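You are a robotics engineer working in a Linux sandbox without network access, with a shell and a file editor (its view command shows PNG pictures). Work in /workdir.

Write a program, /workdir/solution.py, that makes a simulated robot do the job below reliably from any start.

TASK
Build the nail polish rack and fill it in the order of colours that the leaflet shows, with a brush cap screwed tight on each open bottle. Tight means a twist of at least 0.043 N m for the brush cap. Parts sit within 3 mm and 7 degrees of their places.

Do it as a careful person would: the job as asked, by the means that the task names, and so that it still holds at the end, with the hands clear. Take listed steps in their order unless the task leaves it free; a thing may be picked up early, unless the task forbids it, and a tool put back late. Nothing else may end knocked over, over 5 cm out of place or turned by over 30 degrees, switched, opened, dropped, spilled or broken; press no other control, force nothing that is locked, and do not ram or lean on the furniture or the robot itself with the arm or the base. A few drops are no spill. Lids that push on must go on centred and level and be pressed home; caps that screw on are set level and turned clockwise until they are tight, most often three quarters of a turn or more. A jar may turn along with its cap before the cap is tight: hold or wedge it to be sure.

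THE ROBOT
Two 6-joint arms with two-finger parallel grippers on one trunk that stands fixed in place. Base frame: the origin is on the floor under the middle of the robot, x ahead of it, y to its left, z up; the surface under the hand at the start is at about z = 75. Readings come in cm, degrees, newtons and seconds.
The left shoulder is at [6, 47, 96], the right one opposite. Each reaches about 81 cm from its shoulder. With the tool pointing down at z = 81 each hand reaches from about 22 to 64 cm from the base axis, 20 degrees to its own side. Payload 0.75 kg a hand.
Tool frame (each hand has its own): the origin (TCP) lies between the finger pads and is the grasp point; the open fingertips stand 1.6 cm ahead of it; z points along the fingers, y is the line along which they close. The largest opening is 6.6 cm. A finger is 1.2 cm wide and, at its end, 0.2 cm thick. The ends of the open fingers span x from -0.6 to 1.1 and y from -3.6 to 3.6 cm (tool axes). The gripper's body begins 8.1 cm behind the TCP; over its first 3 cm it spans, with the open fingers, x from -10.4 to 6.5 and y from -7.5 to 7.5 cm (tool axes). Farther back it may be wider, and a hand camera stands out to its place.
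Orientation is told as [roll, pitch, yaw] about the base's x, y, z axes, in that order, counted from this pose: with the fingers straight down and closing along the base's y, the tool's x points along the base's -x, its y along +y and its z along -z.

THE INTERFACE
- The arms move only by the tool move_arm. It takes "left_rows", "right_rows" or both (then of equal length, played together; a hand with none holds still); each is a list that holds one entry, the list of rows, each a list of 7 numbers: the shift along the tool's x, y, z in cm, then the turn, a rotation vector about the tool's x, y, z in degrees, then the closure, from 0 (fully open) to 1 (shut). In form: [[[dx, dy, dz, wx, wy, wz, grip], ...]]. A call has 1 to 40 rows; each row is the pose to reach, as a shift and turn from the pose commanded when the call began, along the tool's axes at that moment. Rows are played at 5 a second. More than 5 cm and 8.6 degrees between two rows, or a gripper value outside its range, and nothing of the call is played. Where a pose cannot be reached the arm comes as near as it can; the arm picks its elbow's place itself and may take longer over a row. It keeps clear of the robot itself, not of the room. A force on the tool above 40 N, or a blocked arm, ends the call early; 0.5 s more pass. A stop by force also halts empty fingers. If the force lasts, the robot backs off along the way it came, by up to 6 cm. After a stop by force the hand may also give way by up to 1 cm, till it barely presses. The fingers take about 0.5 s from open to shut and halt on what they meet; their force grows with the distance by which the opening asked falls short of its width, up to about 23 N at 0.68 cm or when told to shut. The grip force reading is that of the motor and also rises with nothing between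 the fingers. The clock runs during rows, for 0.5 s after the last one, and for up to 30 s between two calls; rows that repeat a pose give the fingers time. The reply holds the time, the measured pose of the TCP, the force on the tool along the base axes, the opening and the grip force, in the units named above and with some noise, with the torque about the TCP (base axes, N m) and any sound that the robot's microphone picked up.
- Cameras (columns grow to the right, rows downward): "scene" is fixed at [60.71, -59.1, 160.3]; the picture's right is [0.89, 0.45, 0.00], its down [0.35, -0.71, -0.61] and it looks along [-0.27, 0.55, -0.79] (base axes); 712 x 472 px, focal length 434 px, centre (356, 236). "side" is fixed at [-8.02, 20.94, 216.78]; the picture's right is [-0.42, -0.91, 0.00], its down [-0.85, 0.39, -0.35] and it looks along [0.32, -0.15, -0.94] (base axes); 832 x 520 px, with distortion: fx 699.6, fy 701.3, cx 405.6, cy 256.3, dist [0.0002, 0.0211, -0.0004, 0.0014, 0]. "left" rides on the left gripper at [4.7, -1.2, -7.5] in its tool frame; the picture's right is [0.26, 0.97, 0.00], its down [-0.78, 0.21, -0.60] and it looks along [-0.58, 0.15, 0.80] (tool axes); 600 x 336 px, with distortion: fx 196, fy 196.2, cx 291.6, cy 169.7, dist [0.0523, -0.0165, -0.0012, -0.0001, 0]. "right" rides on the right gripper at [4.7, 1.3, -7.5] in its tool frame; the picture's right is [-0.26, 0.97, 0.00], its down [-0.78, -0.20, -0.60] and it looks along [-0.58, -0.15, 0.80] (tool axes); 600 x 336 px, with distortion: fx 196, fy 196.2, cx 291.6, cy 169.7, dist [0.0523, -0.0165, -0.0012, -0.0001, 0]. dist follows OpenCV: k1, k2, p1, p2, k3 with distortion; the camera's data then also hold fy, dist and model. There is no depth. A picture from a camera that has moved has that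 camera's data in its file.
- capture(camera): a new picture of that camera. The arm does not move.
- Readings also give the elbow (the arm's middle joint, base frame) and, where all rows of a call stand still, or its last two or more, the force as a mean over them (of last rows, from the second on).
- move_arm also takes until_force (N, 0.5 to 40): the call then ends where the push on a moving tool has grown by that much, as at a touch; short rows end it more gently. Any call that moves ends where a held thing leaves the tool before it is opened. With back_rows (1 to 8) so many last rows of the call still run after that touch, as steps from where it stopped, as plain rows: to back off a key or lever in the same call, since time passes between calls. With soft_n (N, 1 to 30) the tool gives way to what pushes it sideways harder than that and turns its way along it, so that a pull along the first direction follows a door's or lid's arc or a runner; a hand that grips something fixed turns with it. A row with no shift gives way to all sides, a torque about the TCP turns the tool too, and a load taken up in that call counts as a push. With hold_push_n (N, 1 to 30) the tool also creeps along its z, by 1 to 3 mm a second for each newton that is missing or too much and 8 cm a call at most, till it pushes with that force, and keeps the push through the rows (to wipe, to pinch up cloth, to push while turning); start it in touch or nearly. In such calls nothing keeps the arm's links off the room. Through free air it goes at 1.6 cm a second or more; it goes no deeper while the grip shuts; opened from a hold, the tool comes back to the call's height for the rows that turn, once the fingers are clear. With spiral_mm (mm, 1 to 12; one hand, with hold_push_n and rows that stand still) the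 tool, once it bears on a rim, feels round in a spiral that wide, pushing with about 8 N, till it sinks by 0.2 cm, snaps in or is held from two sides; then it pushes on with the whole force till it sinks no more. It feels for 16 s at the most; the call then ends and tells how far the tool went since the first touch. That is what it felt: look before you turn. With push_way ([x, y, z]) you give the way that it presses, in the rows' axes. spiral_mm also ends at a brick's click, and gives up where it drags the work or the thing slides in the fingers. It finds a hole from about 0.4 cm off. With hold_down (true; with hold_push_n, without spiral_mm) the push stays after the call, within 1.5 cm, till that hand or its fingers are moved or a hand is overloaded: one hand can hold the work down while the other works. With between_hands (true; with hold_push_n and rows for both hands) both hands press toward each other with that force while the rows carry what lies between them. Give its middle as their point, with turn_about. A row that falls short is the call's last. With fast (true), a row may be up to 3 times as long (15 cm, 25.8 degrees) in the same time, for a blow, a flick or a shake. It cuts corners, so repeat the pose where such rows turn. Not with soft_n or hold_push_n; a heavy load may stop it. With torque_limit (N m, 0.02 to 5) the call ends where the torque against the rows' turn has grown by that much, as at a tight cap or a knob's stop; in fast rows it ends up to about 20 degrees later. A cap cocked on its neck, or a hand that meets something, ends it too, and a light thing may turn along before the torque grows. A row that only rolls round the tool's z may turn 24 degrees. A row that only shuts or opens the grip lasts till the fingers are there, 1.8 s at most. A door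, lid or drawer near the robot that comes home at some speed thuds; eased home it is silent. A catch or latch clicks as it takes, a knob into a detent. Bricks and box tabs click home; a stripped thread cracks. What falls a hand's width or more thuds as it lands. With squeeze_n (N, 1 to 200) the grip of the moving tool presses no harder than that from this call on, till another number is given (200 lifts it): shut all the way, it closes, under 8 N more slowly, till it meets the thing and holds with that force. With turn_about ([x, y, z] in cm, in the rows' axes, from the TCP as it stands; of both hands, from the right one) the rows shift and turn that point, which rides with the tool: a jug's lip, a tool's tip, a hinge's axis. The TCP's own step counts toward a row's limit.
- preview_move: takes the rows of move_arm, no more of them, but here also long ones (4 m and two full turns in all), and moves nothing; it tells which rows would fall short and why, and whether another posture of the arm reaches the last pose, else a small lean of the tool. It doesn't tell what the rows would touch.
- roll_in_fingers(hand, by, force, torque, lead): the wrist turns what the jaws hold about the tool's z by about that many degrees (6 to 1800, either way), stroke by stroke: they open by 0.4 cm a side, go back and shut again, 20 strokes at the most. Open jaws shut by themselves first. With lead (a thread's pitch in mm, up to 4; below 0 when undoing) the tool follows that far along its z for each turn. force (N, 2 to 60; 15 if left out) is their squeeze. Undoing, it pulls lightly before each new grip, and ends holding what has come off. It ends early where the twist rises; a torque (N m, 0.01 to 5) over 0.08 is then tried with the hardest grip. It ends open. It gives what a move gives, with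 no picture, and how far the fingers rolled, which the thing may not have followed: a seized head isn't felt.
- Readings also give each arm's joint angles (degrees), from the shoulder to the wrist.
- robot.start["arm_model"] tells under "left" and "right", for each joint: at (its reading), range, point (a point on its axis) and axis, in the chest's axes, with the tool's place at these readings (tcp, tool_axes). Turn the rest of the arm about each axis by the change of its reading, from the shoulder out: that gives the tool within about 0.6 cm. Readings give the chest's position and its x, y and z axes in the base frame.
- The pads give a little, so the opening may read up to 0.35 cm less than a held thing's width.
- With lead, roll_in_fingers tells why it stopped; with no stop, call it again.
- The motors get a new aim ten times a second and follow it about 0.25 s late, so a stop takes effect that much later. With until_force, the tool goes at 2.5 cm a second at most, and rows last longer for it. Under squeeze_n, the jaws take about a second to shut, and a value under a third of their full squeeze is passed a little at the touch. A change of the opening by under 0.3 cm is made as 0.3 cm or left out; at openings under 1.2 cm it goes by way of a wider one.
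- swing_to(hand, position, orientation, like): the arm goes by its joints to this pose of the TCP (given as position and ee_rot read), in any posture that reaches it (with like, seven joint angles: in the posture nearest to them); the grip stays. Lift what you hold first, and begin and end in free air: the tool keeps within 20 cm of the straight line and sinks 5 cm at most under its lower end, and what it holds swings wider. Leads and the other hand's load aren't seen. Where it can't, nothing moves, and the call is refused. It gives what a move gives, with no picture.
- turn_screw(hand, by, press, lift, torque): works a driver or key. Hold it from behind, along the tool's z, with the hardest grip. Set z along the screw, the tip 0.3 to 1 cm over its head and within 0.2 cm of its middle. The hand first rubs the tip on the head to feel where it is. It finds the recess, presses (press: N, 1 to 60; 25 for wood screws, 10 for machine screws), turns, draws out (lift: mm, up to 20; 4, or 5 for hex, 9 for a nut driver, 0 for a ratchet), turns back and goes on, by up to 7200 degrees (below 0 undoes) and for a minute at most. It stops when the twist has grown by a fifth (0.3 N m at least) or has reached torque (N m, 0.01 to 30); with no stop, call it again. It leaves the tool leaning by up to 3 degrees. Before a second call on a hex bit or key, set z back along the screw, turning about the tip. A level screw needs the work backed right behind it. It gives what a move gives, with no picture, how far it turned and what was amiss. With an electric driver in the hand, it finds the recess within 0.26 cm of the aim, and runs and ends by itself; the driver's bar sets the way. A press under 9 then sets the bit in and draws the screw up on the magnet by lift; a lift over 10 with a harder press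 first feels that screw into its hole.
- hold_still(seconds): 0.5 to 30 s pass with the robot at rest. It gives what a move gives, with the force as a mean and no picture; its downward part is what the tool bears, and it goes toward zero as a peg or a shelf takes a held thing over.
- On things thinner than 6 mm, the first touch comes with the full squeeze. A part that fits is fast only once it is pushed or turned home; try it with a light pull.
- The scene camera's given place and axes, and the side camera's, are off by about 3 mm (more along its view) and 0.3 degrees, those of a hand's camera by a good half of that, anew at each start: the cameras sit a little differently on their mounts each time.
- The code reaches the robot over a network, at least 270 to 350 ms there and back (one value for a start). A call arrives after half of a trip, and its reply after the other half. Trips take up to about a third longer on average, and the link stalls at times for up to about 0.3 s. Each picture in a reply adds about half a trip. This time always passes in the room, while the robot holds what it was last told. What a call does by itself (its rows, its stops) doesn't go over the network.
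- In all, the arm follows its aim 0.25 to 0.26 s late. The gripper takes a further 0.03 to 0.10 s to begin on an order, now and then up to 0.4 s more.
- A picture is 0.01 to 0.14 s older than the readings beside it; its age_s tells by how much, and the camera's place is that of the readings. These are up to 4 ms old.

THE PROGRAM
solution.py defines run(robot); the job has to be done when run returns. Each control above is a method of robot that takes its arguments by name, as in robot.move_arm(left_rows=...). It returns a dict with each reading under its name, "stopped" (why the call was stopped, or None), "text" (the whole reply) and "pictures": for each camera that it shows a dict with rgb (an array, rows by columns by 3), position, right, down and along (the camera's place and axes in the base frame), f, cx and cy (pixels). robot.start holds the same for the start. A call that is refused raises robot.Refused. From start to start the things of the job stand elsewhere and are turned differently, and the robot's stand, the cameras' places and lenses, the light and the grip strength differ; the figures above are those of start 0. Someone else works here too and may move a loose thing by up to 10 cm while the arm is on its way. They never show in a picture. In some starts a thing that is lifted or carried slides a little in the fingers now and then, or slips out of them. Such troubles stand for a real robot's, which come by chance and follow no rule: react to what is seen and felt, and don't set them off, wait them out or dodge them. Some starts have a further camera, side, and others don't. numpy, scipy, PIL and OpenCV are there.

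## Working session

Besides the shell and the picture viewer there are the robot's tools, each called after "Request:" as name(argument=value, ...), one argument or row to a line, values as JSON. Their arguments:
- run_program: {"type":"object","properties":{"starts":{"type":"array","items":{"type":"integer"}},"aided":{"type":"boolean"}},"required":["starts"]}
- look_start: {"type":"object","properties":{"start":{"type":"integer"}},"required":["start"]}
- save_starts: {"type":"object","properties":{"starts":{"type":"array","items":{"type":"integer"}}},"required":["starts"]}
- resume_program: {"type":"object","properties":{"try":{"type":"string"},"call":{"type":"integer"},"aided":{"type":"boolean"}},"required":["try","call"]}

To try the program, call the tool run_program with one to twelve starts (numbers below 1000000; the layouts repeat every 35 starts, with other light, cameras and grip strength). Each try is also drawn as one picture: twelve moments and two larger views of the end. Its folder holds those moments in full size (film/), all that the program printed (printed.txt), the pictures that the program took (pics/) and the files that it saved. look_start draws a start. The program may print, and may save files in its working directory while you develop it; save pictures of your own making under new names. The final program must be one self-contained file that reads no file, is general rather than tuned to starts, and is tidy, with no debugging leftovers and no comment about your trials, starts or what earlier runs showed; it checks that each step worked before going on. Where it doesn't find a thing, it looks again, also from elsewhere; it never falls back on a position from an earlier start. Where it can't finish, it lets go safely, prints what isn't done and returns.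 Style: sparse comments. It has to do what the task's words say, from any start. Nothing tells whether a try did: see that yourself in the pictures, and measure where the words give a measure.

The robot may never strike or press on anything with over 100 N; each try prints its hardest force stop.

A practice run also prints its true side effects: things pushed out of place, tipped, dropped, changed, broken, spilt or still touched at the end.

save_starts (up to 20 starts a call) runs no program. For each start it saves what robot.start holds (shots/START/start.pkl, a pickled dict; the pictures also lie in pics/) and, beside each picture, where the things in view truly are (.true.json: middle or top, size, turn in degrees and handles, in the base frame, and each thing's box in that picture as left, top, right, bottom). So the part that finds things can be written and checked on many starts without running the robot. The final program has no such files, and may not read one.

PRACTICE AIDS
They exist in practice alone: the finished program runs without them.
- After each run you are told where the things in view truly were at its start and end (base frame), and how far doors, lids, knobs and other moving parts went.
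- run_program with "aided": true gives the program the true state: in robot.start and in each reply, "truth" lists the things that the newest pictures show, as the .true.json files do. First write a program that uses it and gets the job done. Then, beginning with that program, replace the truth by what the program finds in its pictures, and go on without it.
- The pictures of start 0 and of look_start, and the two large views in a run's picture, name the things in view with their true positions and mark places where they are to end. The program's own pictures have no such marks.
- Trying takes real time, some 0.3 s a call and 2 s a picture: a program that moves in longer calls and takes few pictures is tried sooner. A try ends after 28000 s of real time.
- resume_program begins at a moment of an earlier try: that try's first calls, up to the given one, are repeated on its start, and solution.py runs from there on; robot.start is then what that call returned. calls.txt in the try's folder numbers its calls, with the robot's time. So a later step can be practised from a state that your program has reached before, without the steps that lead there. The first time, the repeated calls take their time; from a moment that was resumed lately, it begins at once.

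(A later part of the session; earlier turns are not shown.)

```bash
cd /workdir && cat parts/g_world.py parts/i_plan.py
```

```text
# ---------------------------------------------------------------- the room, and ways through it

ROOM = np.array([solid((15, 140), both(120), (TABLE - 20, TABLE)), solid((-40, 17.8), both(61), (70, 83.2)),
                 *(rod(6.5, (83, 100), *shoulder[:2]) for shoulder in SHOULDER.values())])
PARKED = {'left': np.array([8.0, -20, 115, 0, 80, 0]), 'right': np.array([-8.0, -20, 115, 0, 80, 0])}


def limb(a, b, radius):
    return pose(frame(b - a, UP + 0.01 * EY), a), np.array([rod(radius, (-radius, norm(b - a) + radius))])


def forearm_skin(arm, q):
    elbow, wrist = links(q)[2][2:4]
    middle = elbow + np.linspace(0, 1, 7)[:, None] * (wrist - elbow)
    return apply(arm.mount, (middle[:, None] + 3.5 * np.vstack([np.eye(3), -np.eye(3)])).reshape(-1, 3))


def arm_skin(arm, q, tool_points):
    return np.vstack([apply(arm.pose_of(q), tool_points), forearm_skin(arm, q)])


def joint_room(q):
    """Degrees left to the nearest limit."""
    return -np.inf if q is None else min((q - JOINT_LOW).min(), (JOINT_HIGH - q).min())


class World:
    def __init__(self, robot):
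        self.robot, self.known = robot, Filter()
        self.arms = {name: Arm(robot, self.known, name) for name in SHOULDER}
        self.things, self.fixtures, self.unseen, self.kept_free = [], [(pose(), ROOM)], [], []
        self.middle, self.edge = None, 0.0
        left, right = self.arms.values()
        left.other, right.other = right, left

    def add(self, kind, shape, T, spread, colour=None):
        self.things.append(Thing(self.known, kind, shape, T, spread, colour))
        return self.things[-1]

    def all(self, kind):
        return [t for t in self.things if t.kind == kind]

    def other(self, arm):
        return next(a for a in self.arms.values() if a is not arm)

    def body_of(self, arm, stance=None, width=None):
        stance = stance or arm.stance
        shoulder, _, elbow, wrist = apply(arm.mount, links(stance.q)[2][:4])
        return [(arm.pose_at(stance), gripper_solids(arm.width if width is None else width)),
                limb(shoulder, elbow, 4.5), limb(elbow, wrist, 3.5)]

    def obstacles(self, arm=None, without=()):
        placed = self.fixtures + self.unseen + [(t.T, t.shape.solids) for t in self.things if t not in without]
        return Solids(placed + (self.body_of(self.other(arm)) if arm else []))

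    def blockers(self, view):
        placed = [(t.T, t.shape.solids) for t in self.things] + self.fixtures[1:]
        if view.arm is None or view.stance is view.arm.stance:
            placed += [part for arm in self.arms.values() if arm is not view.arm for part in self.body_of(arm)]
        return Solids(placed or self.fixtures)

    def raised(self, arm, q, height, back=0.0):
        T = arm.pose_of(q)
        home = unit((SHOULDER[arm.name] - T[:3, 3]) * (1, 1, 0))
        for inward in (0, 0.15, 0.4, 0.8, 1.5):
            found = arm.solve(shift(height * UP + (height * inward + back) * home) @ T)
            if joint_room(found) > -4:
                return found
        return q - np.array([0, 1.2 * height, 0, 0, 0, 0])

    def route(self, arm, goal):
        """Joint angles to go through so that the arm and what it holds stay clear of everything, or None."""
        solids = self.obstacles(arm, [arm.held])
        points = gripper_skin(arm.width)[::2]
        if arm.held:
            points = np.vstack([points, apply(arm.held.local, arm.held.shape.skin)])

        def room(q):
            skin = arm_skin(arm, q, points)
            over_table = (arm.pose_of(q)[0, 3] - self.edge) / 2 if arm.held else 3.0
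            return min(solids.distance(skin, 3.0).min(), over_table)

        ends = [(arm.pose_of(q)[:3, 3], min(room(q), 2.5) - 0.25) for q in (arm.q, goal)]

        def shortfall(a, b):
            far, turned = gap(forward(a), forward(b))
            worst = 0.0
            for s in np.linspace(0, 1, int(max(far / 1.5, turned / 8, np.abs(b - a).max() / 8)) + 3)[1:]:
                q = a + (b - a) * s
                at = arm.pose_of(q)[:3, 3]
                worst = max(worst, min(2.5, *(least + 0.25 * norm(at - p) for p, least in ends)) - room(q))
            return worst

        low, high = sorted(p[2] for p, _ in ends)
        best = (np.inf, None)
        levels = (low + 3, high + 3, high + 6, high + 10, high + 15, high + 22, high + 30)
        for back, level in [(0, None), *itertools.product((0, 8, 16), levels)]:
            stops = [arm.q, goal]
            if level is not None:
                stops[1:1] = [self.raised(arm, q, max(level - p[2], 0), back) for q, (p, _) in zip(stops, ends)]
            worst = max(shortfall(a, b) for a, b in zip(stops, stops[1:]))
            if worst < best[0]:
                best = (worst, stops[1:])
            if worst == 0:
                break
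        return best[1] if best[0] < 1.5 else None

    def go(self, arm, goal, speed=1.0):
        q = goal if goal.ndim == 1 else arm.solve(goal)
        if joint_room(q) < -5:
            raise Failed('a pose is out of reach')
        if np.abs(q - arm.q).max() < 0.3:
            return
        other = self.other(arm)
        stops = self.route(arm, q) if self.apart(arm, q) > 3 else None
        if stops is None and not self.parked(other):
            self.park(other)
        stops = stops or self.route(arm, q)
        if stops is None:
            raise Failed('there is no free way')
        if arm.sweep(stops, speed)['stopped']:
            raise Failed('the arm was stopped on its way')

    def apart(self, arm, q):
        """How far the arm would be from the other one."""
        return Solids(self.body_of(self.other(arm))).distance(arm_skin(arm, q, gripper_skin(arm.width)), 8).min()

    def parked(self, arm):
        return np.abs(arm.q - PARKED[arm.name]).max() < 6

    def park(self, arm):
        if not self.parked(arm):
            stops = self.route(arm, PARKED[arm.name])
            if stops is None or arm.sweep(stops)['stopped']:
                raise Failed('an arm cannot be drawn back')

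    def viewpoint(self, arm, solids, target, distance, direction, roll, room=3.0):
        """Joint angles that put the arm's camera at a distance and direction from a point, or None."""
        ray = -unit(np.asarray(direction, float))
        away = unit((target - SHOULDER[arm.name]) * (1, 1, 0))
        aim = frame(np.array([-0.4, -0.14 * np.sign(arm.eye[1, 3]), 1]), -EX)
        R = frame(ray, away + 0.3 * UP) @ rz(roll) @ aim.T
        q = arm.solve(pose(R, target - distance * ray - R @ arm.eye[:3, 3]))
        if joint_room(q) < 0 or solids.distance(arm_skin(arm, q, gripper_skin(arm.width)), room + 1).min() < room:
            return None
        return q

    def vantage(self, arm, thing, also=None):
        """Joint angles from which the arm's camera best pins a thing down, together with another view."""
        solids, view = self.obstacles(arm, [arm.held]), copy.copy(arm.view)
        blockers = Solids([(t.T, t.shape.solids) for t in self.things] + self.fixtures[1:] + self.body_of(self.other(arm)))
        view.arm, T = None, thing.T
        points = thing.shape.skin[::len(thing.shape.skin) // 20]
        moves = np.vstack([adjoint(shift(-p))[:3] for p in points])

        def information(view):
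            sight = Sight(view, thing.shape.edges[::2], inv(view.T) @ T, blockers)
            if sight.count < 8:
                return np.zeros((6, 6))
            J = sight.lay(np.zeros(6))[2]
            H = J.T @ (J * sight.share[:, None]) * min(1, 12 / sight.count)
            depth = np.r_[unit(inv(sight.seen)[:3, 3] - points.mean(0)), 0, 0, 0]
            return H - np.outer(H @ depth, H @ depth) / (depth @ H @ depth + 1)

        known = np.diag([4, 4, 4, 0.02, 0.02, 0.02]) + (information(also) if also else 0)

        def cost(q):
            view.given = arm.pose_of(q) @ arm.eye
            return np.log(dots(moves @ np.linalg.inv(known + information(view)), moves).mean()) + np.abs(q - arm.q).max() / 400

        found = [(cost(arm.q) - 0.3, arm.q)] if self.apart(arm, arm.q) > 4 else []
        for distance, around, up in itertools.product((15, 20, 26), range(0, 360, 30), (8, 22, 38, 55)):
            direction = heading(around + 2 * up) + np.tan(up * RAD) * UP
            for roll in (0, 60, -60, 120, -120, 180):
                q = self.viewpoint(arm, solids, thing.middle, distance, direction, roll)
                if q is not None and self.apart(arm, q) > 4:
                    found.append((cost(q), q))
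                    break
        return [q for _, q in sorted(found, key=lambda f: f[0])]

    def turn_to(self, arm, thing, also=None):
        """Bring the arm's camera to see a thing, without making the other arm move."""
        for q in self.vantage(arm, thing, also)[:5]:
            stops = [] if q is arm.q else self.route(arm, q)
            if stops is not None:
                return not stops or not arm.sweep(stops)['stopped']
        return False

    def find_fingers(self, arm, view):
        """Refine where the camera sits on the hand."""
        match = fit(self.known, arm, finger_edges(), [View.unmasked(view)])
        if match and match.support > 0.6:
            believe(self.known, match)
            view.mask_fingers()

    def track(self, thing, views, least=0.5):
        """Refine a thing's pose. True if it was found, False if it is not there, None if it is out of sight."""
        match = fit(self.known, thing, thing.shape.edges, views, self.blockers, thing.likeness)
        if match is None or match.total < 12:
            return None
        found = match.support > least and match.surprise < 45
        log('     ', str(thing), 'b%.1f n%d s%.2f x%.0f' % (match.blur, match.total, match.support, match.surprise), '' if found else 'NO')  #dbg
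        if found:
            believe(self.known, match)
        return found

    def settle(self, thing, guesses, spread, views, least=0.5):
        """Try a thing at several poses and keep the one that fits best. True if any does."""
        tried = []
        for T in guesses:
            thing.put(T, spread)
            match = fit(self.known, thing, thing.shape.edges, views, self.blockers, thing.likeness)
            if match and match.total > 12:
                tried.append((match.merit, T, match))
        _, T, match = max(tried, key=lambda t: t[0], default=(0, thing.T, None))
        thing.put(T, spread)
        log('     settle', str(thing), np.array([t[0] for t in tried]))  #dbg
        if match is None or match.support < least:
            return False
        believe(self.known, match)
        return True

    def fixed_views(self):
        names = [name for name in self.robot.start['pictures'] if name not in self.arms]
        return [View(self.robot.capture(camera=name)['pictures'][name]) for name in names]

    def look(self, *arms):
        """New pictures, in which the trays and the rack show where the cameras are."""
        views = [arm.look() for arm in arms]
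        for mark in self.all('base') + self.all('tray') + [t for t in self.all('side') + self.all('tier') if t.place]:
            self.track(mark, views, 0.6)
        return views


# ---------------------------------------------------------------- choosing grasps

MOST_TILT = 62


class Grasps:
    """All ways to pinch one kind of thing, as tool poses in the thing's frame."""

    def __init__(self, shape, *families):
        found = []
        for point, depth, width, closings, leans, cost in families:
            for closing, tilt in itertools.product(closings, leans):
                pointing = turn(heading(closing) * tilt) @ -UP
                T = pose(frame(pointing, cross(heading(closing), pointing)), point) @ shift(-PAD_X, 0, depth - TIP)
                found.append((T, width, cost, len(closings) > 4))
        self.T, self.width, self.cost, self.round = (np.array([f[k] for f in found]) for k in range(4))
        self.own, self.checked = Solids([(pose(), shape.solids)]), {}

    def fits(self, k):
        if k not in self.checked:
            self.checked[k] = self.own.distance(apply(self.T[k], gripper_skin(self.width[k] + 0.7)), 0.3).min() > 0.1
        return self.checked[k]


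def tilts(most, step=7.5):
    return np.arange(-most, most + (most < 180), step)


BODY_GRASPS = [((0, 0, z), 0.7, 2 * BODY_HALF, SQUARE, tilts(180), cost) for z, cost in ((2.1, 0), (2.55, 0.1), (3.0, 0.4))]
GRASPS = {
    SIDE: Grasps(SIDE, *[((0, y, z), 0.9, 0.6, (0, 180), tilts(60), cost)
                         for y, z, cost in ((0.6, -1.0, 0), (2.2, -0.8, 0.2), (-1, -1.2, 0.4), (4, 0.6, 0.6))]),
    TIER: Grasps(TIER, *[((x, 0, 0.3), 0.65, 4.2, (90, 270), tilts(60), 0.3 * abs(x)) for x in (0, -1.5, 1.5, -3, 3)]),
    BOTTLE[False]: Grasps(BOTTLE[False], *BODY_GRASPS, ((0, 0, 4.4), 0.35, 2 * NECK_RADIUS, ALL_ROUND, tilts(180, 15), 2.5)),
    BOTTLE[True]: Grasps(BOTTLE[True], *BODY_GRASPS, ((0, 0, 5.3), 0.8, 1.7, ALL_ROUND, tilts(180, 15), 0.8)),
    CAP: Grasps(CAP, *[((0, 0, 1.8), depth, 1.7, ALL_ROUND, tilts(180), cost) for depth, cost in ((0.95, 0), (0.6, 0.2))])}
GRASPED = 'side', 'tier', 'bottle', 'cap'
SKIN_MARGIN = np.minimum(0.08 + 0.05 * (TIP - gripper_skin(0)[:, 2]), 0.8)


def way_out(T):
    """Upward, but between the fingers."""
    return unit(UP - T[2, 1] * T[:3, 1])


def backed(T, height):
    return shift(height * way_out(T)) @ T


def clearance(solids, T, opening):
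    """The room that the hand has at T and on its way there."""
    skin = apply(T, gripper_skin(opening))
    room = (solids.distance(skin, 1.4) - SKIN_MARGIN).min()
    for height in (0.9, 2.0, 4.0):
        if room > -0.3:
            room = min(room, (solids.distance(skin + height * way_out(T), 1.4) - SKIN_MARGIN).min())
    return room


class Station:
    """A pose of a thing, with what it costs to take it there, or to let it go at a goal."""

    def __init__(self, thing, solids, T=None, goal=None):
        T, weight = (goal.T, 1.0 if goal.mouths else 0.5) if goal else (T, 0.5)
        self.T, self.solids, self.taking, self.goal = T, solids, goal is None, goal
        self.grasps, self.costs, self.rooms = GRASPS[thing.shape], {}, {}
        self.tools = T @ self.grasps.T
        tilt = np.arccos(np.clip(-self.tools[:, 2, 2], -1, 1)) / RAD
        self.least = np.where(tilt < MOST_TILT, weight * (tilt / 40) ** 2 + (self.tools[:, 2, 1] / 0.35) ** 2, np.inf)

    def opening(self, k):
        """The best opening for a grasp and the room that it leaves."""
        if k not in self.rooms:
            best = (-np.inf, 0)
            for extra in (1.8, 1.2, 0.8) if self.taking else (1.2, 0.7):
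                opening = min(self.grasps.width[k] + extra, OPEN)
                inside = extra / 2 - (0.25 if self.taking else 0)
                if inside > best[0]:
                    best = max(best, (min(clearance(self.solids, self.tools[k], opening), inside), opening))
            self.rooms[k] = best
        return self.rooms[k]

    def cost(self, arm, k):
        if (arm, k) not in self.costs:
            self.costs[arm, k] = self.least[k] + self.strain(arm, k)
        return self.costs[arm, k]

    def strain(self, arm, k):
        q = arm.solve(self.tools[k])
        reach = joint_room(q)
        if reach < 0 or joint_room(arm.solve(backed(self.tools[k], 5))) < -3 or not self.grasps.fits(k):
            return np.inf
        room = self.opening(k)[0]
        if room < -0.15 or self.solids.distance(forearm_skin(arm, q)).min() < 1.5:
            return np.inf
        return max(0, 1 - reach / 14) ** 2 * 1.5 + max(0, 1 - room / 0.4) ** 2 * 1.5


class Leg:
    """One carry: which hand takes a thing how, and where it sets it down."""

    def __init__(self, cost=np.inf, arm=None, k=None, start=None, end=None):
        self.cost = self.total = cost
        self.arm, self.k, self.start, self.end = arm, k, start, end


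def best_leg(world, start, ends, bound=np.inf, shunned=()):
    least = np.array([start.least + end.least + start.grasps.cost for end in ends])
    best = Leg(bound)
    for index in np.argsort(least, None):
        e, k = divmod(int(index), least.shape[1])
        if least[e, k] >= best.cost:
            break
        for arm in world.arms.values():
            cost = start.grasps.cost[k] + start.cost(arm, k)
            cost += sum(1.5 for hand, T in shunned if hand is arm and gap(T, start.tools[k])[1] < 25)
            if cost + ends[e].least[k] < best.cost:
                cost += ends[e].cost(arm, k)
                if cost < best.cost:
                    best = Leg(cost, arm, k, start, ends[e])
    return best


# ---------------------------------------------------------------- places

SIDE_HEIGHT, ROW_Y = BASE_TOP - SIDE_FOOT, np.mean(SLOT_Y)
CAP_REST, EXTRA_LEG = 0.68, 2.5


class Place:
    """Where a thing is to go. Its point lead meets a rim at each of the heights in mouths."""

    def __init__(self, holder, local, lead=(0, 0, 0), mouths=(), sway=0.0, twirl=0.0, slack=0.3, final=True):
        self.holder, self.local, self.lead, self.mouths = holder, local, np.array(lead, float), mouths
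        self.sway, self.twirl, self.slack, self.final = sway, twirl, slack, final

    @property
    def T(self):
        return self.local if self.holder is None else self.holder.T @ self.local

    def offset(self, thing):
        return apply(thing.T, self.lead) - apply(self.T, self.lead)

    def rise(self, thing):
        """How far any part of the thing stands above where it belongs."""
        ends = thing.shape.skin * (0, 0, 1) if thing.kind == 'cap' else thing.shape.skin
        return (apply(thing.T, ends) - apply(self.T, ends))[:, 2].max()


def tier_pose(row):
    return shift(0, ROW_Y + row * ROW_PITCH, SIDE_HEIGHT + SIDE_STEP + row * ROW_RISE + 0.8)


def pocket_pose(row, column):
    return tier_pose(row) @ shift(column * POCKET_PITCH, 0, 0.8 - POCKET_DEPTH)


def side_places(base, x):
    return [Place(base, shift(x, ROW_Y, SIDE_HEIGHT), (0, 0, -4.4), [1.0], 0.12, 3)]


def tier_places(base, row):
    return [Place(base, tier_pose(row) @ pose(rz(a)), (0, 0, -0.8), [TAB_HEIGHT], 0.15, 6) for a in (0, 180)]


def bottle_places(tier, row, column):
    pocket = inv(tier.place.local) @ pocket_pose(row, column)
    return [Place(tier, pocket @ pose(rz(a)), mouths=[POCKET_DEPTH], twirl=20) for a in SQUARE]


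def cap_places(bottle):
    mouths = np.array([NECK_TOP - BRUSH_TIP, NECK_TOP]) - CAP_SEAT - CAP_REST
    return [Place(bottle, flat(0, 0, CAP_SEAT + CAP_REST, a), (0, 0, BRUSH_TIP), list(mouths), slack=0.65) for a in ALL_ROUND]


def levelled(R):
    """The nearest orientation with one axis upright."""
    k = np.abs(R[2]).argmax()
    axis = R[:, k] * np.sign(R[2, k])
    return turn(unit(cross(axis, UP)) * angle(axis, UP)) @ R


def rest_places(world, thing, count=6):
    """Groups of like places at which a thing can be set down on the way, in the open."""
    if thing.kind == 'side':
        tray = world.all('tray')[0]
        return [[Place(tray, inv(tray.T) @ T, (0, 0, -4.4), [1.0], 0.12, 3, final=False)] for T in holder_poses(world, thing)]
    skin = thing.shape.skin - thing.shape.solids[0, :3]
    radius = np.linalg.norm(skin, axis=1).max()
    others = Solids([(t.T, t.shape.solids[t.kind == 'tray':]) for t in world.things if t is not thing]
                    + world.fixtures[1:] + world.kept_free + [(pose(), ROOM[1:])])
    spots = patch(world.middle, (-14, 12), (-42, 42), 1.5, TABLE + 1).reshape(-1, 3)
    ring = np.array([heading(a) for a in range(0, 360, 20)]) * min(radius + 0.3, 4.5)
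    worth = others.distance(spots, radius + 5) - radius
    worth = np.where((worth > 0.8) & (np.ptp(ground(world, spots[:, None] + ring), axis=1) == 0), worth, -np.inf)
    worth -= 0.04 * np.linalg.norm(spots - world.all('base')[0].at, axis=1)
    upright = [[rz(a + b) for b in SQUARE] for a in (0, 30, 60)] * (thing.kind == 'bottle')
    lying = [[rz(a) @ levelled(thing.T[:3, :3])] for a in range(0, 360, 45)]
    if thing.kind != 'tier' and abs(thing.T[2, 2]) > 0.7:
        lying = [] if upright else [[rz(a) @ ry(90) @ rz(b) for b in ALL_ROUND] for a in range(0, 360, 90)]
    groups = []
    for _ in range(count):
        if worth.max() > -np.inf:
            spot = spots[worth.argmax()]
            worth -= np.maximum(0, 1 - np.linalg.norm(spots - spot, axis=1) / 14) * 8
            for group in upright + lying:
                hull = skin @ group[0].T + spot
                at = spot + UP * (ground(world, hull) - hull[:, 2]).max()
                if np.ptp(ground(world, hull)) == 0 and hull[:, 0].min() > world.edge + 2:
                    middle = thing.shape.solids[0, :3]
                    groups.append([Place(None, pose(R, at) @ shift(-middle), middle, slack=0.8, final=False) for R in group])
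    return groups


def plan(world, thing, places, shunned=(), directly=False):
    """The first leg of the cheapest way to one of the places; with no places, to a free spot."""
    solids = world.obstacles(without=[thing])
    start, ends = Station(thing, solids, thing.T), [Station(thing, solids, goal=place) for place in places]
    best = best_leg(world, start, ends, shunned=shunned) if ends else Leg()
    if directly or best.cost < EXTRA_LEG + 1.5:
        return best
    for group in rest_places(world, thing):
        first = best_leg(world, start, [Station(thing, solids, goal=place) for place in group], best.total - EXTRA_LEG, shunned)
        if first.arm:
            left = best.total - EXTRA_LEG - first.cost
            second = best_leg(world, Station(thing, solids, group[0].T), ends, min(left, 15)).cost if ends else 0
            first.total = first.cost + EXTRA_LEG + second + (abs(group[0].T[2, 2]) < 0.7) * (thing.kind == 'bottle')
            if first.total < best.total:
                best = first
    return best
```

```bash
cd /workdir && cat parts/j_handle.py parts/l_site.py parts/m_screw.py parts/n_job.py
```

```text
# ---------------------------------------------------------------- taking things and putting them down

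PECKS = 0.15 * np.array([(0, 0), (0, 0), (1, 0), (-1, 0), (0, 1), (0, -1), (0, 0)])


def confirm(world, thing, views, spread):
    """Look for a thing where it should be, then around there."""
    found = world.track(thing, views)
    if found is False:
        thing.doubt(spread)
        found = world.track(thing, views, 0.6)
    return found


def check_on(world, thing, views, spread=(0.6, 0.6, 0.2, 3, 3, 12)):
    if confirm(world, thing, views, spread) is False:
        raise Lost(thing)


def pinch(world, arm, thing, grasp, width, opening):
    """Go down to a thing by sight and shut the fingers on it. Gives the tool's miss in its own axes."""
    def tool(height):
        return backed(thing.T @ grasp, height)

    world.park(arm.other)
    arm.open_to(opening)
    world.go(arm, tool(5.5))
    for height, step in ((2.0, 0.8), (0, 0.5)):
        thing.doubt((0.05, 0.05, 0.02, 0.3, 0.3, 1))
        check_on(world, thing, world.look(arm))
        if height and norm(arm.miss(tool(5.5))) > 0.5:
            arm.line(tool(5.0))
        if not height and opening - width < 1:
            arm.line(tool(1.2))
            arm.trim(tool(1.2), 0.07)
        arm.line(tool(height), step)
    arm.trim(tool(0), 0.14, tries=3)
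    miss = untwist(inv(arm.T) @ thing.T @ grasp)
    log('at grasp', arm.miss(tool(0)), state(arm))  #dbg
    if norm(miss[:3]) > 0.6 or not arm.shut_on(width):
        arm.release(opening)
        arm.line(backed(arm.T, 5))
        raise Lost(thing, 'is not between the fingers')
    return miss


def take(world, thing, leg):
    arm, grasps, k = leg.arm, leg.start.grasps, leg.k
    miss = pinch(world, arm, thing, grasps.T[k], grasps.width[k], leg.start.opening(k)[1])
    thing.put(twist(miss * (1, 0, 1, 0, 1, 0)) @ inv(grasps.T[k]), (0.12, 0.03, 0.12, 1.2, 2.5, 4 if grasps.round[k] else 1.2), arm)
    arm.held, thing.place = thing, None
    arm.line(shift(0, 0, 1.6) @ arm.T, 0.5)
    arm.line(backed(arm.T, 2.5))
    check_hold(world, arm, [arm])
    log('in hand', untwist(thing.local @ grasps.T[k]), thing.spread_from(arm, (0, 0, 0)), arm.width)  #dbg


def check_hold(world, arm, eyes):
    """See how the hand holds its thing now."""
    views = world.look(*eyes)
    arm.held.doubt((0.03, 0.005, 0.03, 0.1, 0.6, 0.1))
    confirm(world, arm.held, views, (0.4, 0.02, 0.4, 1, 10, 1))
    return views


def put(world, thing, leg):
    arm, place = leg.arm, leg.end.goal
    eyes = [arm]

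    def tool(height, aside=(0, 0)):
        return shift(aside[0], aside[1], height) @ place.T @ inv(thing.local)

    def height():
        return place.offset(thing)[2]

    def observe(watch):
        if watch and len(eyes) == 1 and world.turn_to(arm.other, thing, arm.view):
            eyes.append(arm.other)
        views = check_hold(world, arm, eyes)
        if place.holder and place.holder.kind == 'bottle':
            world.track(place.holder, views)

    def press(to, aside, force, sway=0.0):
        before = height()
        arm.press(tool(to, aside), apply(thing.T, place.lead), force, sway, sway * place.twirl)
        log('press', to, force, sway, place.offset(thing), state(arm))  #dbg
        return before - height()

    def enter(mouth, aside):
        inside = mouth - min(0.4, mouth / 2)
        arm.line(tool(mouth + 0.3, aside), 0.4)
        arm.trim(tool(mouth + 0.3, aside), 0.08, apply(thing.local, place.lead), weights=(1, 1, 0.3))
        log('near', place.offset(thing))  #dbg
        press(mouth - 0.5, aside, 0, place.sway)
        for force in (1.5, 2.5):
            if height() > inside:
                press(height() - 0.2, aside, force, 0.2)
        return height() < inside

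    def sink():
        force = 1.0 if place.mouths else 0.0
        while height() > 0.05 and force < (6 if place.mouths else 3):
            sway = 0.15 * (bool(place.mouths) and force > 1 and height() > 0.2)
            if press(max(height() - 0.4, -0.15), place.offset(thing), force, sway) < 0.1:
                force += 2
        arm.line(arm.T, free=False)

    top = max(place.mouths, default=0)
    world.go(arm, tool(top + 3))
    observe(False)
    for attempt, aside in enumerate(PECKS @ place.T[:2, :2].T):
        arm.line(tool(top + 0.9), 0.5)
        observe(place.mouths and (thing.kind != 'bottle' or attempt))
        log('hover', place.offset(thing), thing.spread_from(place.holder or arm, place.lead))  #dbg
        if all(enter(mouth, aside) for mouth in place.mouths):
            sink()
        thing.doubt((0.05, 0.01, 0.05, 0.5, 2, 0.5))
        observe(False)
        log('sunk', place.offset(thing), gap(thing.T, place.T)[1], place.rise(thing))  #dbg
        if place.rise(thing) < place.slack:
            let_go(arm, place.holder if place.final else None, leg.end.opening(leg.k)[1])
            thing.place = place if place.final else None
            return check_on(world, thing, world.look(*eyes))
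        arm.line(tool(top + 0.5, place.offset(thing)), 0.3)
    arm.line(tool(top + 3))
    raise Failed(f'the {thing} does not go in')


def let_go(arm, holder, opening):
    thing, arm.held = arm.held, None
    thing.hand_over(holder)
    arm.release(opening)
    arm.line(backed(arm.T, 5), 0.6)
    thing.doubt((0.1, 0.1, 0.1, 1.5, 1.5, 1))


# ---------------------------------------------------------------- where to build

STRIP, STRIP_OPENING = 1.47, 1.95
BASE_GRASPS = Grasps(BASE, *[((x, y, BASE_TOP), 0.75, STRIP, (0, 180), tilts(30), 0.05 * abs(y))
                             for x in both(10 - STRIP / 2) for y in (-2.2, 1.2, 4.6)])


def site_cost(sites, order, open_colours):
    """How hard it is for the hands to reach all places of a rack that stands at each of these poses."""
    def effort(name, point, ways, most=44):
        leans = np.array([heading(a) * np.sin(t * RAD) + np.cos(t * RAD) * UP for a in ways for t in range(0, most + 1, 11)])
        wrists = (point + HAND * leans) @ sites[:, :3, :3].transpose(0, 2, 1) + sites[:, None, :3, 3]
        far = np.linalg.norm(wrists - SHOULDER[name], axis=2)
        return (2 * (1 - leans[:, 2] ** 2) + (np.maximum(far - 55.5, 0) / 2.4) ** 2 + 20 * (far > 59)).min(1)

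    def either(first, second, *how):
        return np.minimum(effort(first, *how), effort(second, *how) + 3)

    cost = sum(either('left', 'right', np.array([x, ROW_Y + 0.6, 3.9]), (90, 270)) for x in both(SLOT_X))
    cost += sum(either('left', 'right', tier_pose(row)[:3, 3] + 1.3 * UP, (0, 180)) for row in (-1, 0, 1))
    for colour, (row, column) in order.items():
        floor = pocket_pose(row, column)[:3, 3]
        cost += 0.6 * either('right', 'left', floor + 3 * UP, SQUARE if row == 1 else (0, 180, 270), 33)
        if colour in open_colours:
            cost += 2 * np.minimum(*(effort(name, floor + 6.7 * UP, [0], 0) for name in SHOULDER))
    return cost


def choose_site(world, base, order):
    """A better pose for the base with the hand and grasp that drag it there and the things in its way, or None."""
    turns = np.arange(-90, 91, 10)
    spots = patch((world.edge, world.middle[1]), (8, 24), (-7, 7), 1, base.at[2]).reshape(-1, 3)
    sites = np.array([base.T] + [flat(*p, yaw_of(base.T) + a) for p in spots for a in turns])
    effort = np.r_[-1, (0.05 * np.linalg.norm(spots - base.at, axis=1)[:, None] + np.abs(turns) / 60).ravel()]
    costs = site_cost(sites, order, [b.colour for b in world.all('bottle') if b.shape is BOTTLE[False]]) + effort
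    overhang = world.edge + 0.5 - sites[:, 0, 3] + np.abs(sites[:, 0, :2]) @ BASE.solids[0, 3:5]
    costs += np.maximum(overhang, 0) ** 2 + np.maximum(31 - sites[:, 0, 3], 0) ** 2 / 4
    loose = [t for t in world.things if t.kind in GRASPED and t.place is None]
    fixed = Solids([(t.T, t.shape.solids) for t in world.things if t is not base and t not in loose] + [(pose(), ROOM[1:])])
    outline = BASE.skin[BASE.skin[:, 2] < -0.7]
    least_room = min(fixed.distance(apply(base.T, outline)).min() - 0.2, 1.2)
    best = (costs[0], None)
    for cost, site in sorted(zip(costs[1:], sites[1:]), key=lambda c: c[0]):
        if cost >= best[0]:
            break
        way = [between(base.T, site, s) for s in np.linspace(0, 1, 7)]
        if fixed.distance(apply(site, outline)).min() < 1.2 or min(fixed.distance(apply(T, outline)).min() for T in way) < least_room:
            continue
        swept = Solids([(T, BASE.solids) for T in way])
        blocking = [t for t in loose if swept.distance(apply(t.T, t.shape.skin)).min() < 0.7]
        cost += 0.8 * len(blocking)
        if cost < best[0]:
            grasp = drag_grasp(world, world.obstacles(without=[base, *blocking]), way)
            if grasp and cost + grasp[0] < best[0]:
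                best = (cost + grasp[0], (way, *grasp[1:], blocking))
    log('site', costs[0], best[0], best[1] and (best[1][0][-1][:2, 3], wrap(yaw_of(best[1][0][-1]) - yaw_of(base.T)), best[1][1].name, [str(t) for t in best[1][3]]))  #dbg
    return best[1]


def drag_grasp(world, solids, way):
    """The cost, hand and grasp by which the strip beside a slot can be led along these poses, or None."""
    costs = BASE_GRASPS.cost + 2 * (1 - BASE_GRASPS.T[:, 2, 2] ** 2)
    for k, arm in itertools.product(np.argsort(costs), world.arms.values()):
        tools, path = [T @ BASE_GRASPS.T[k] for T in way], []
        for T in [backed(tools[0], 5.5), *tools, backed(tools[-1], 5)]:
            path.append(arm.solve(T))
            if joint_room(path[-1]) < 3:
                break
        else:
            if np.abs(np.diff(path, axis=0)).max() < 45 and all(clearance(solids, T, STRIP_OPENING) > 0.2 for T in tools):
                return costs[k], arm, BASE_GRASPS.T[k]
    return None


def drag(world, base, arm, grasp, site):
    pinch(world, arm, base, grasp, STRIP, STRIP_OPENING)
    held, start = inv(base.T) @ arm.T, base.T
    far, turned = gap(start, site)
    shares = np.linspace(0, 1, int(far / 0.6 + turned / 3) + 3)[1:]
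    path = [arm.solve(between(start, site, s) @ held) for s in shares]
    arm.follow([q for q in path if q is not None], False)
    arm.line(arm.T, free=False)
    reached = arm.T @ inv(held)
    arm.release(STRIP_OPENING)
    arm.line(backed(arm.T, 5), 0.6)
    base.put(flat(*reached[:2, 3], start[2, 3], yaw_of(reached)), (0.7, 0.7, 0.02, 0.03, 0.03, 5))
    world.turn_to(arm, base)
    check_on(world, base, world.look(arm), (1.5, 1.5, 0, 0, 0, 8))
    log('dragged', base.at - site[:3, 3], wrap(yaw_of(base.T) - yaw_of(site)))  #dbg


# ---------------------------------------------------------------- screwing a cap on

PITCH, CAP_WIDTH, ROLL_OPENING = 0.33, 1.65, 3.4
ROLL_LIMIT, SCREW_SQUEEZE, TIGHT = 158, 15, 0.07


class Twister:
    """A hand that stands straight over a bottle and rolls about the bottle's axis."""

    def __init__(self, world, cap, bottle):
        self.world, self.cap, self.bottle = world, cap, bottle
        self.arm = min(world.arms.values(), key=lambda arm: norm(bottle.at - SHOULDER[arm.name]))

    def gap(self):
        """How far the cap is above its seat."""
        return self.cap.middle[2] - CAP_LENGTH / 2 - self.bottle.place.T[2, 3] - CAP_SEAT

    def joints(self, roll, gap):
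        """Joint angles with the wrist at a roll and the fingers round a cap that is so far above its seat."""
        at = apply(self.bottle.T, (0, 0, NECK_TOP))
        at[2] = self.bottle.place.T[2, 3] + CAP_SEAT + gap + 1.2 + TIP
        yaw = 0
        for _ in range(3):
            q = self.arm.solve(pose(rz(yaw) @ FINGERS_DOWN, at) @ shift(-PAD_X, 0, 0))
            if q is None:
                raise Failed(f'the hand does not reach over the {self.bottle}')
            yaw += wrap(q[5] - roll)
        return q

    def look(self):
        self.cap.doubt((0.05, 0.05, 0.15, 2, 2, 0))
        views = self.world.look(self.arm)
        self.world.track(self.bottle, views)
        check_on(self.world, self.cap, views, (0.2, 0.2, 0.4, 8, 8, 0))

    def roll(self, to, gap, lead=PITCH, step=8.0, **options):
        """Roll with the other joints kept at the same edge of their play. True if the twist stopped it."""
        arm, start = self.arm, self.arm.q[5]
        offset = arm.command - self.joints(start, gap)
        rolls = np.linspace(start, to, int(abs(to - start) / step) + 2)[1:]
        commands = [self.joints(roll, gap - lead * (roll - start) / 360) + offset for roll in rolls]
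        return any(arm.send(commands[k:k + 40], **options)['stopped'] for k in range(0, len(commands), 40))

    def grip(self, roll, gap):
        arm = self.arm
        tool = arm.pose_of(self.joints(roll, gap))
        arm.line(shift(0, 0, 0.6) @ tool, 0.5)
        arm.trim(shift(0, 0, 0.6) @ tool, 0.1, weights=(1, 1, 0.2))
        arm.line(tool, 0.25)
        log('twister', arm.miss(tool), gap)  #dbg
        if not arm.shut_on(CAP_WIDTH, SCREW_SQUEEZE):
            arm.release(ROLL_OPENING)
            arm.line(shift(0, 0, 5) @ arm.T)
            raise Lost(self.cap, 'is not between the fingers')

    def lift(self, roll):
        """Let go, rise and roll the wrist."""
        self.arm.release(ROLL_OPENING)
        self.arm.line(shift(0, 0, 3) @ self.arm.T, 0.7)
        self.arm.sweep([np.r_[self.arm.q[:5], roll]], 1.0)

    def stroke(self, gap):
        """Turn clockwise as far as the wrist goes. True if the cap holds against two tries at the full twist."""
        arm, stops = self.arm, []
        while arm.q[5] < ROLL_LIMIT - 25 and len(stops) < 8:
            gap -= PITCH * (arm.q[5] - (stops[-1] if stops else -ROLL_LIMIT)) / 360
            if not self.roll(ROLL_LIMIT, gap, step=3 if stops else 8, torque_limit=TIGHT):
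                return False
            stops.append(arm.q[5])
            log('twist stop', stops, state(arm))  #dbg
            if len(stops) > 2 and stops[-1] - stops[-3] < 45:
                return True
        return False


def screw(world, cap, bottle):
    hand = Twister(world, cap, bottle)
    arm = hand.arm
    world.park(arm.other)
    arm.open_to(ROLL_OPENING)
    world.go(arm, hand.joints(-ROLL_LIMIT, hand.gap() + 3))
    hand.look()
    for _ in range(8):
        gap = np.clip(hand.gap(), 0, 1.1)
        hand.grip(-ROLL_LIMIT, gap)
        holds = hand.stroke(gap)
        cap.put(shift(0, 0, CAP_SEAT + max(gap - PITCH * (arm.q[5] + ROLL_LIMIT) / 360, 0)), (0.04, 0.04, 0.15, 1, 1, 1), bottle)
        hand.lift(arm.q[5] if holds else -ROLL_LIMIT)
        hand.look()
        log('stroke', str(bottle), holds, gap, hand.gap(), cap.local[:3, 3], angle(cap.local[:3, 2], UP))  #dbg
        checkpoint(world, 'stroke')  #dbg
        if holds and hand.gap() < 0.22:
            return
        if holds:
            hand.lift(ROLL_LIMIT)
            hand.grip(ROLL_LIMIT, hand.gap())
            hand.roll(-ROLL_LIMIT, hand.gap(), lead=0)
            hand.lift(-ROLL_LIMIT)
            hand.look()
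    raise Failed(f'the cap on the {bottle} does not tighten')


# ---------------------------------------------------------------- the job

def straighten(cap):
    """A cap is round: roll its frame so that the grasps of a lying one lie level."""
    if cap.kind == 'cap' and abs(cap.T[2, 2]) < 0.8:
        cap.put(cap.T @ pose(rz(np.arctan2(-cap.T[2, 1], -cap.T[2, 0]) / RAD)), (0.15, 0.15, 0.1, 2, 2, 2))


class Job:
    def __init__(self, robot):
        self.world = World(robot)
        self.order, self.shunned, self.tight = {}, [], set()

    def persist(self, step, *args, tries=6):
        """Do a step; after a mishap, free the hands, find what is lost and try again."""
        for attempt in range(tries):
            try:
                return step(*args)
            except Failed as trouble:
                log('TROUBLE', str(trouble))  #dbg
                if attempt == tries - 1:
                    raise
                self.recover(trouble)

    def recover(self, trouble):
        world = self.world
        for _ in range(4):
            try:
                for arm in world.arms.values():
                    self.empty(arm)
                if isinstance(trouble, Lost):
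                    trouble.thing.place = None
                    seek(world, trouble.thing, trouble.near)
                return
            except Lost as more:
                log('TROUBLE', str(more))  #dbg
                seek(world, more.thing, more.near)

    def empty(self, arm):
        """Set down what a hand holds at a free spot."""
        thing = arm.held
        if thing:
            solids, best = self.world.obstacles(without=[thing]), Leg()
            k = np.argmin([sum(np.divide(gap(inv(thing.local), T), (1, 10))) for T in GRASPS[thing.shape].T])
            for place in itertools.chain(*rest_places(self.world, thing)):
                end = Station(thing, solids, goal=place)
                best = min(best, Leg(end.cost(arm, k), arm, k, None, end), key=lambda leg: leg.cost)
            if best.arm is None:
                raise Failed(f'there is no room to set the {thing} down')
            put(self.world, thing, best)

    def carry(self, thing, leg):
        log('LEG', str(thing), leg.arm.name, leg.cost, leg.total, leg.end.goal.final, 'w', leg.start.grasps.width[leg.k], 'tilts', angle(leg.start.tools[leg.k][:3, 2], -UP), angle(leg.end.tools[leg.k][:3, 2], -UP), np.array([leg.start.opening(leg.k), leg.end.opening(leg.k)]).ravel())  #dbg
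        self.shunned.append((leg.arm, leg.start.tools[leg.k]))
        take(self.world, thing, leg)
        put(self.world, thing, leg)
        self.shunned.clear()
        log('END', str(thing), leg.end.goal.offset(thing), gap(thing.T, leg.end.goal.T)[1], true_of(self.world, thing))  #dbg
        checkpoint(self, 'carried ' + str(thing))  #dbg

    def set_aside(self, things):
        """Move the first of these things that can be moved to a free spot."""
        for thing in things:
            straighten(thing)
            leg = plan(self.world, thing, [], self.shunned)
            if leg.arm:
                return self.carry(thing, leg)
        raise Failed(f'the {things[0]} is in the way and cannot be taken' if things else 'no grasp is free')

    def neighbours(self, thing, point):
        loose = [t for t in self.world.things if t.kind in GRASPED and t.place is None and t is not thing]
        far = {t: np.linalg.norm(apply(t.T, t.shape.skin) - point, axis=1).min() for t in loose}
        return sorted((t for t in loose if far[t] < 13), key=far.get)

    def fill(self, things, places):
        """Bring one of these things to one of these places."""
        world = self.world
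        for _ in range(8):
            loose = [t for t in things if t.place is None]
            for thing in loose:
                straighten(thing)
            legs = {t: plan(world, t, places, self.shunned, True) for t in loose}
            if min(leg.total for leg in legs.values()) > EXTRA_LEG + 1.5:
                legs = {t: plan(world, t, places, self.shunned) for t in loose}
            thing = min(loose, key=lambda t: legs[t].total)
            leg = legs[thing]
            if leg.arm is None:
                self.set_aside(self.neighbours(thing, thing.middle))
                continue
            self.carry(thing, leg)
            if thing.place:
                return thing
        raise Failed(f'no way was found to put the {thing} in its place')

    def seated(self, kind, places):
        """The thing that sits at one of these places, put there now if there is none."""
        things = self.world.all(kind) if isinstance(kind, str) else [kind]
        there = [t for t in things if t.place and t.holder is places[0].holder and norm(t.place.T[:3, 3] - places[0].T[:3, 3]) < 1]
        return there[0] if there else self.fill(things, places)

    def place_base(self):
        """Drag the base to where both hands can work on it."""
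        world = self.world
        base = world.all('base')[0]
        for _ in range(10):
            site = choose_site(world, base, self.order)
            if site is None:
                break
            way, arm, grasp, blocking = site
            world.kept_free = [(T, BASE.solids + (0, 0, 0, 2, 2, 0, 0)) for T in way]
            if blocking:
                self.set_aside(blocking)
            else:
                drag(world, base, arm, grasp, way[-1])
                checkpoint(self, 'dragged')  #dbg
        world.kept_free = []

    def build(self):
        world = self.world
        base = world.all('base')[0]

        def farthest_first(name, places_of, keys):
            return sorted(keys, key=lambda key: -norm(places_of(key)[0].T[:3, 3] - SHOULDER[name]))

        for x in farthest_first('left', functools.partial(side_places, base), both(SLOT_X)):
            self.persist(self.seated, 'side', side_places(base, x))
        tiers = {row: self.persist(self.seated, 'tier', tier_places(base, row)) for row in (-1, 0, 1)}
        bottles = {bottle: self.order[bottle.colour] for bottle in world.all('bottle')}

        def pocket(bottle):
            return bottle_places(tiers[bottles[bottle][0]], *bottles[bottle])

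        for row in (1, 0, -1):
            for bottle in farthest_first('right', pocket, [b for b in bottles if bottles[b][0] == row]):
                self.persist(self.seated, bottle, pocket(bottle))
        uncapped = [b for b in bottles if b.shape is BOTTLE[False]]
        for bottle in sorted(farthest_first('right', pocket, uncapped), key=lambda b: bottles[b][0]):
            self.persist(self.close, bottle)

    def close(self, bottle):
        cap = self.seated('cap', cap_places(bottle))
        if cap not in self.tight:
            screw(self.world, cap, bottle)
            self.tight.add(cap)
            checkpoint(self, 'screwed')  #dbg

    def do(self):
        if not self.order:  #dbg
            self.order = survey(self.world)  #dbg
            checkpoint(self, 'surveyed')  #dbg
        if not any(t.place for t in self.world.things):  #dbg
            self.persist(self.place_base)  #dbg
        self.build()
        for arm in self.world.arms.values():
            self.world.park(arm)
```

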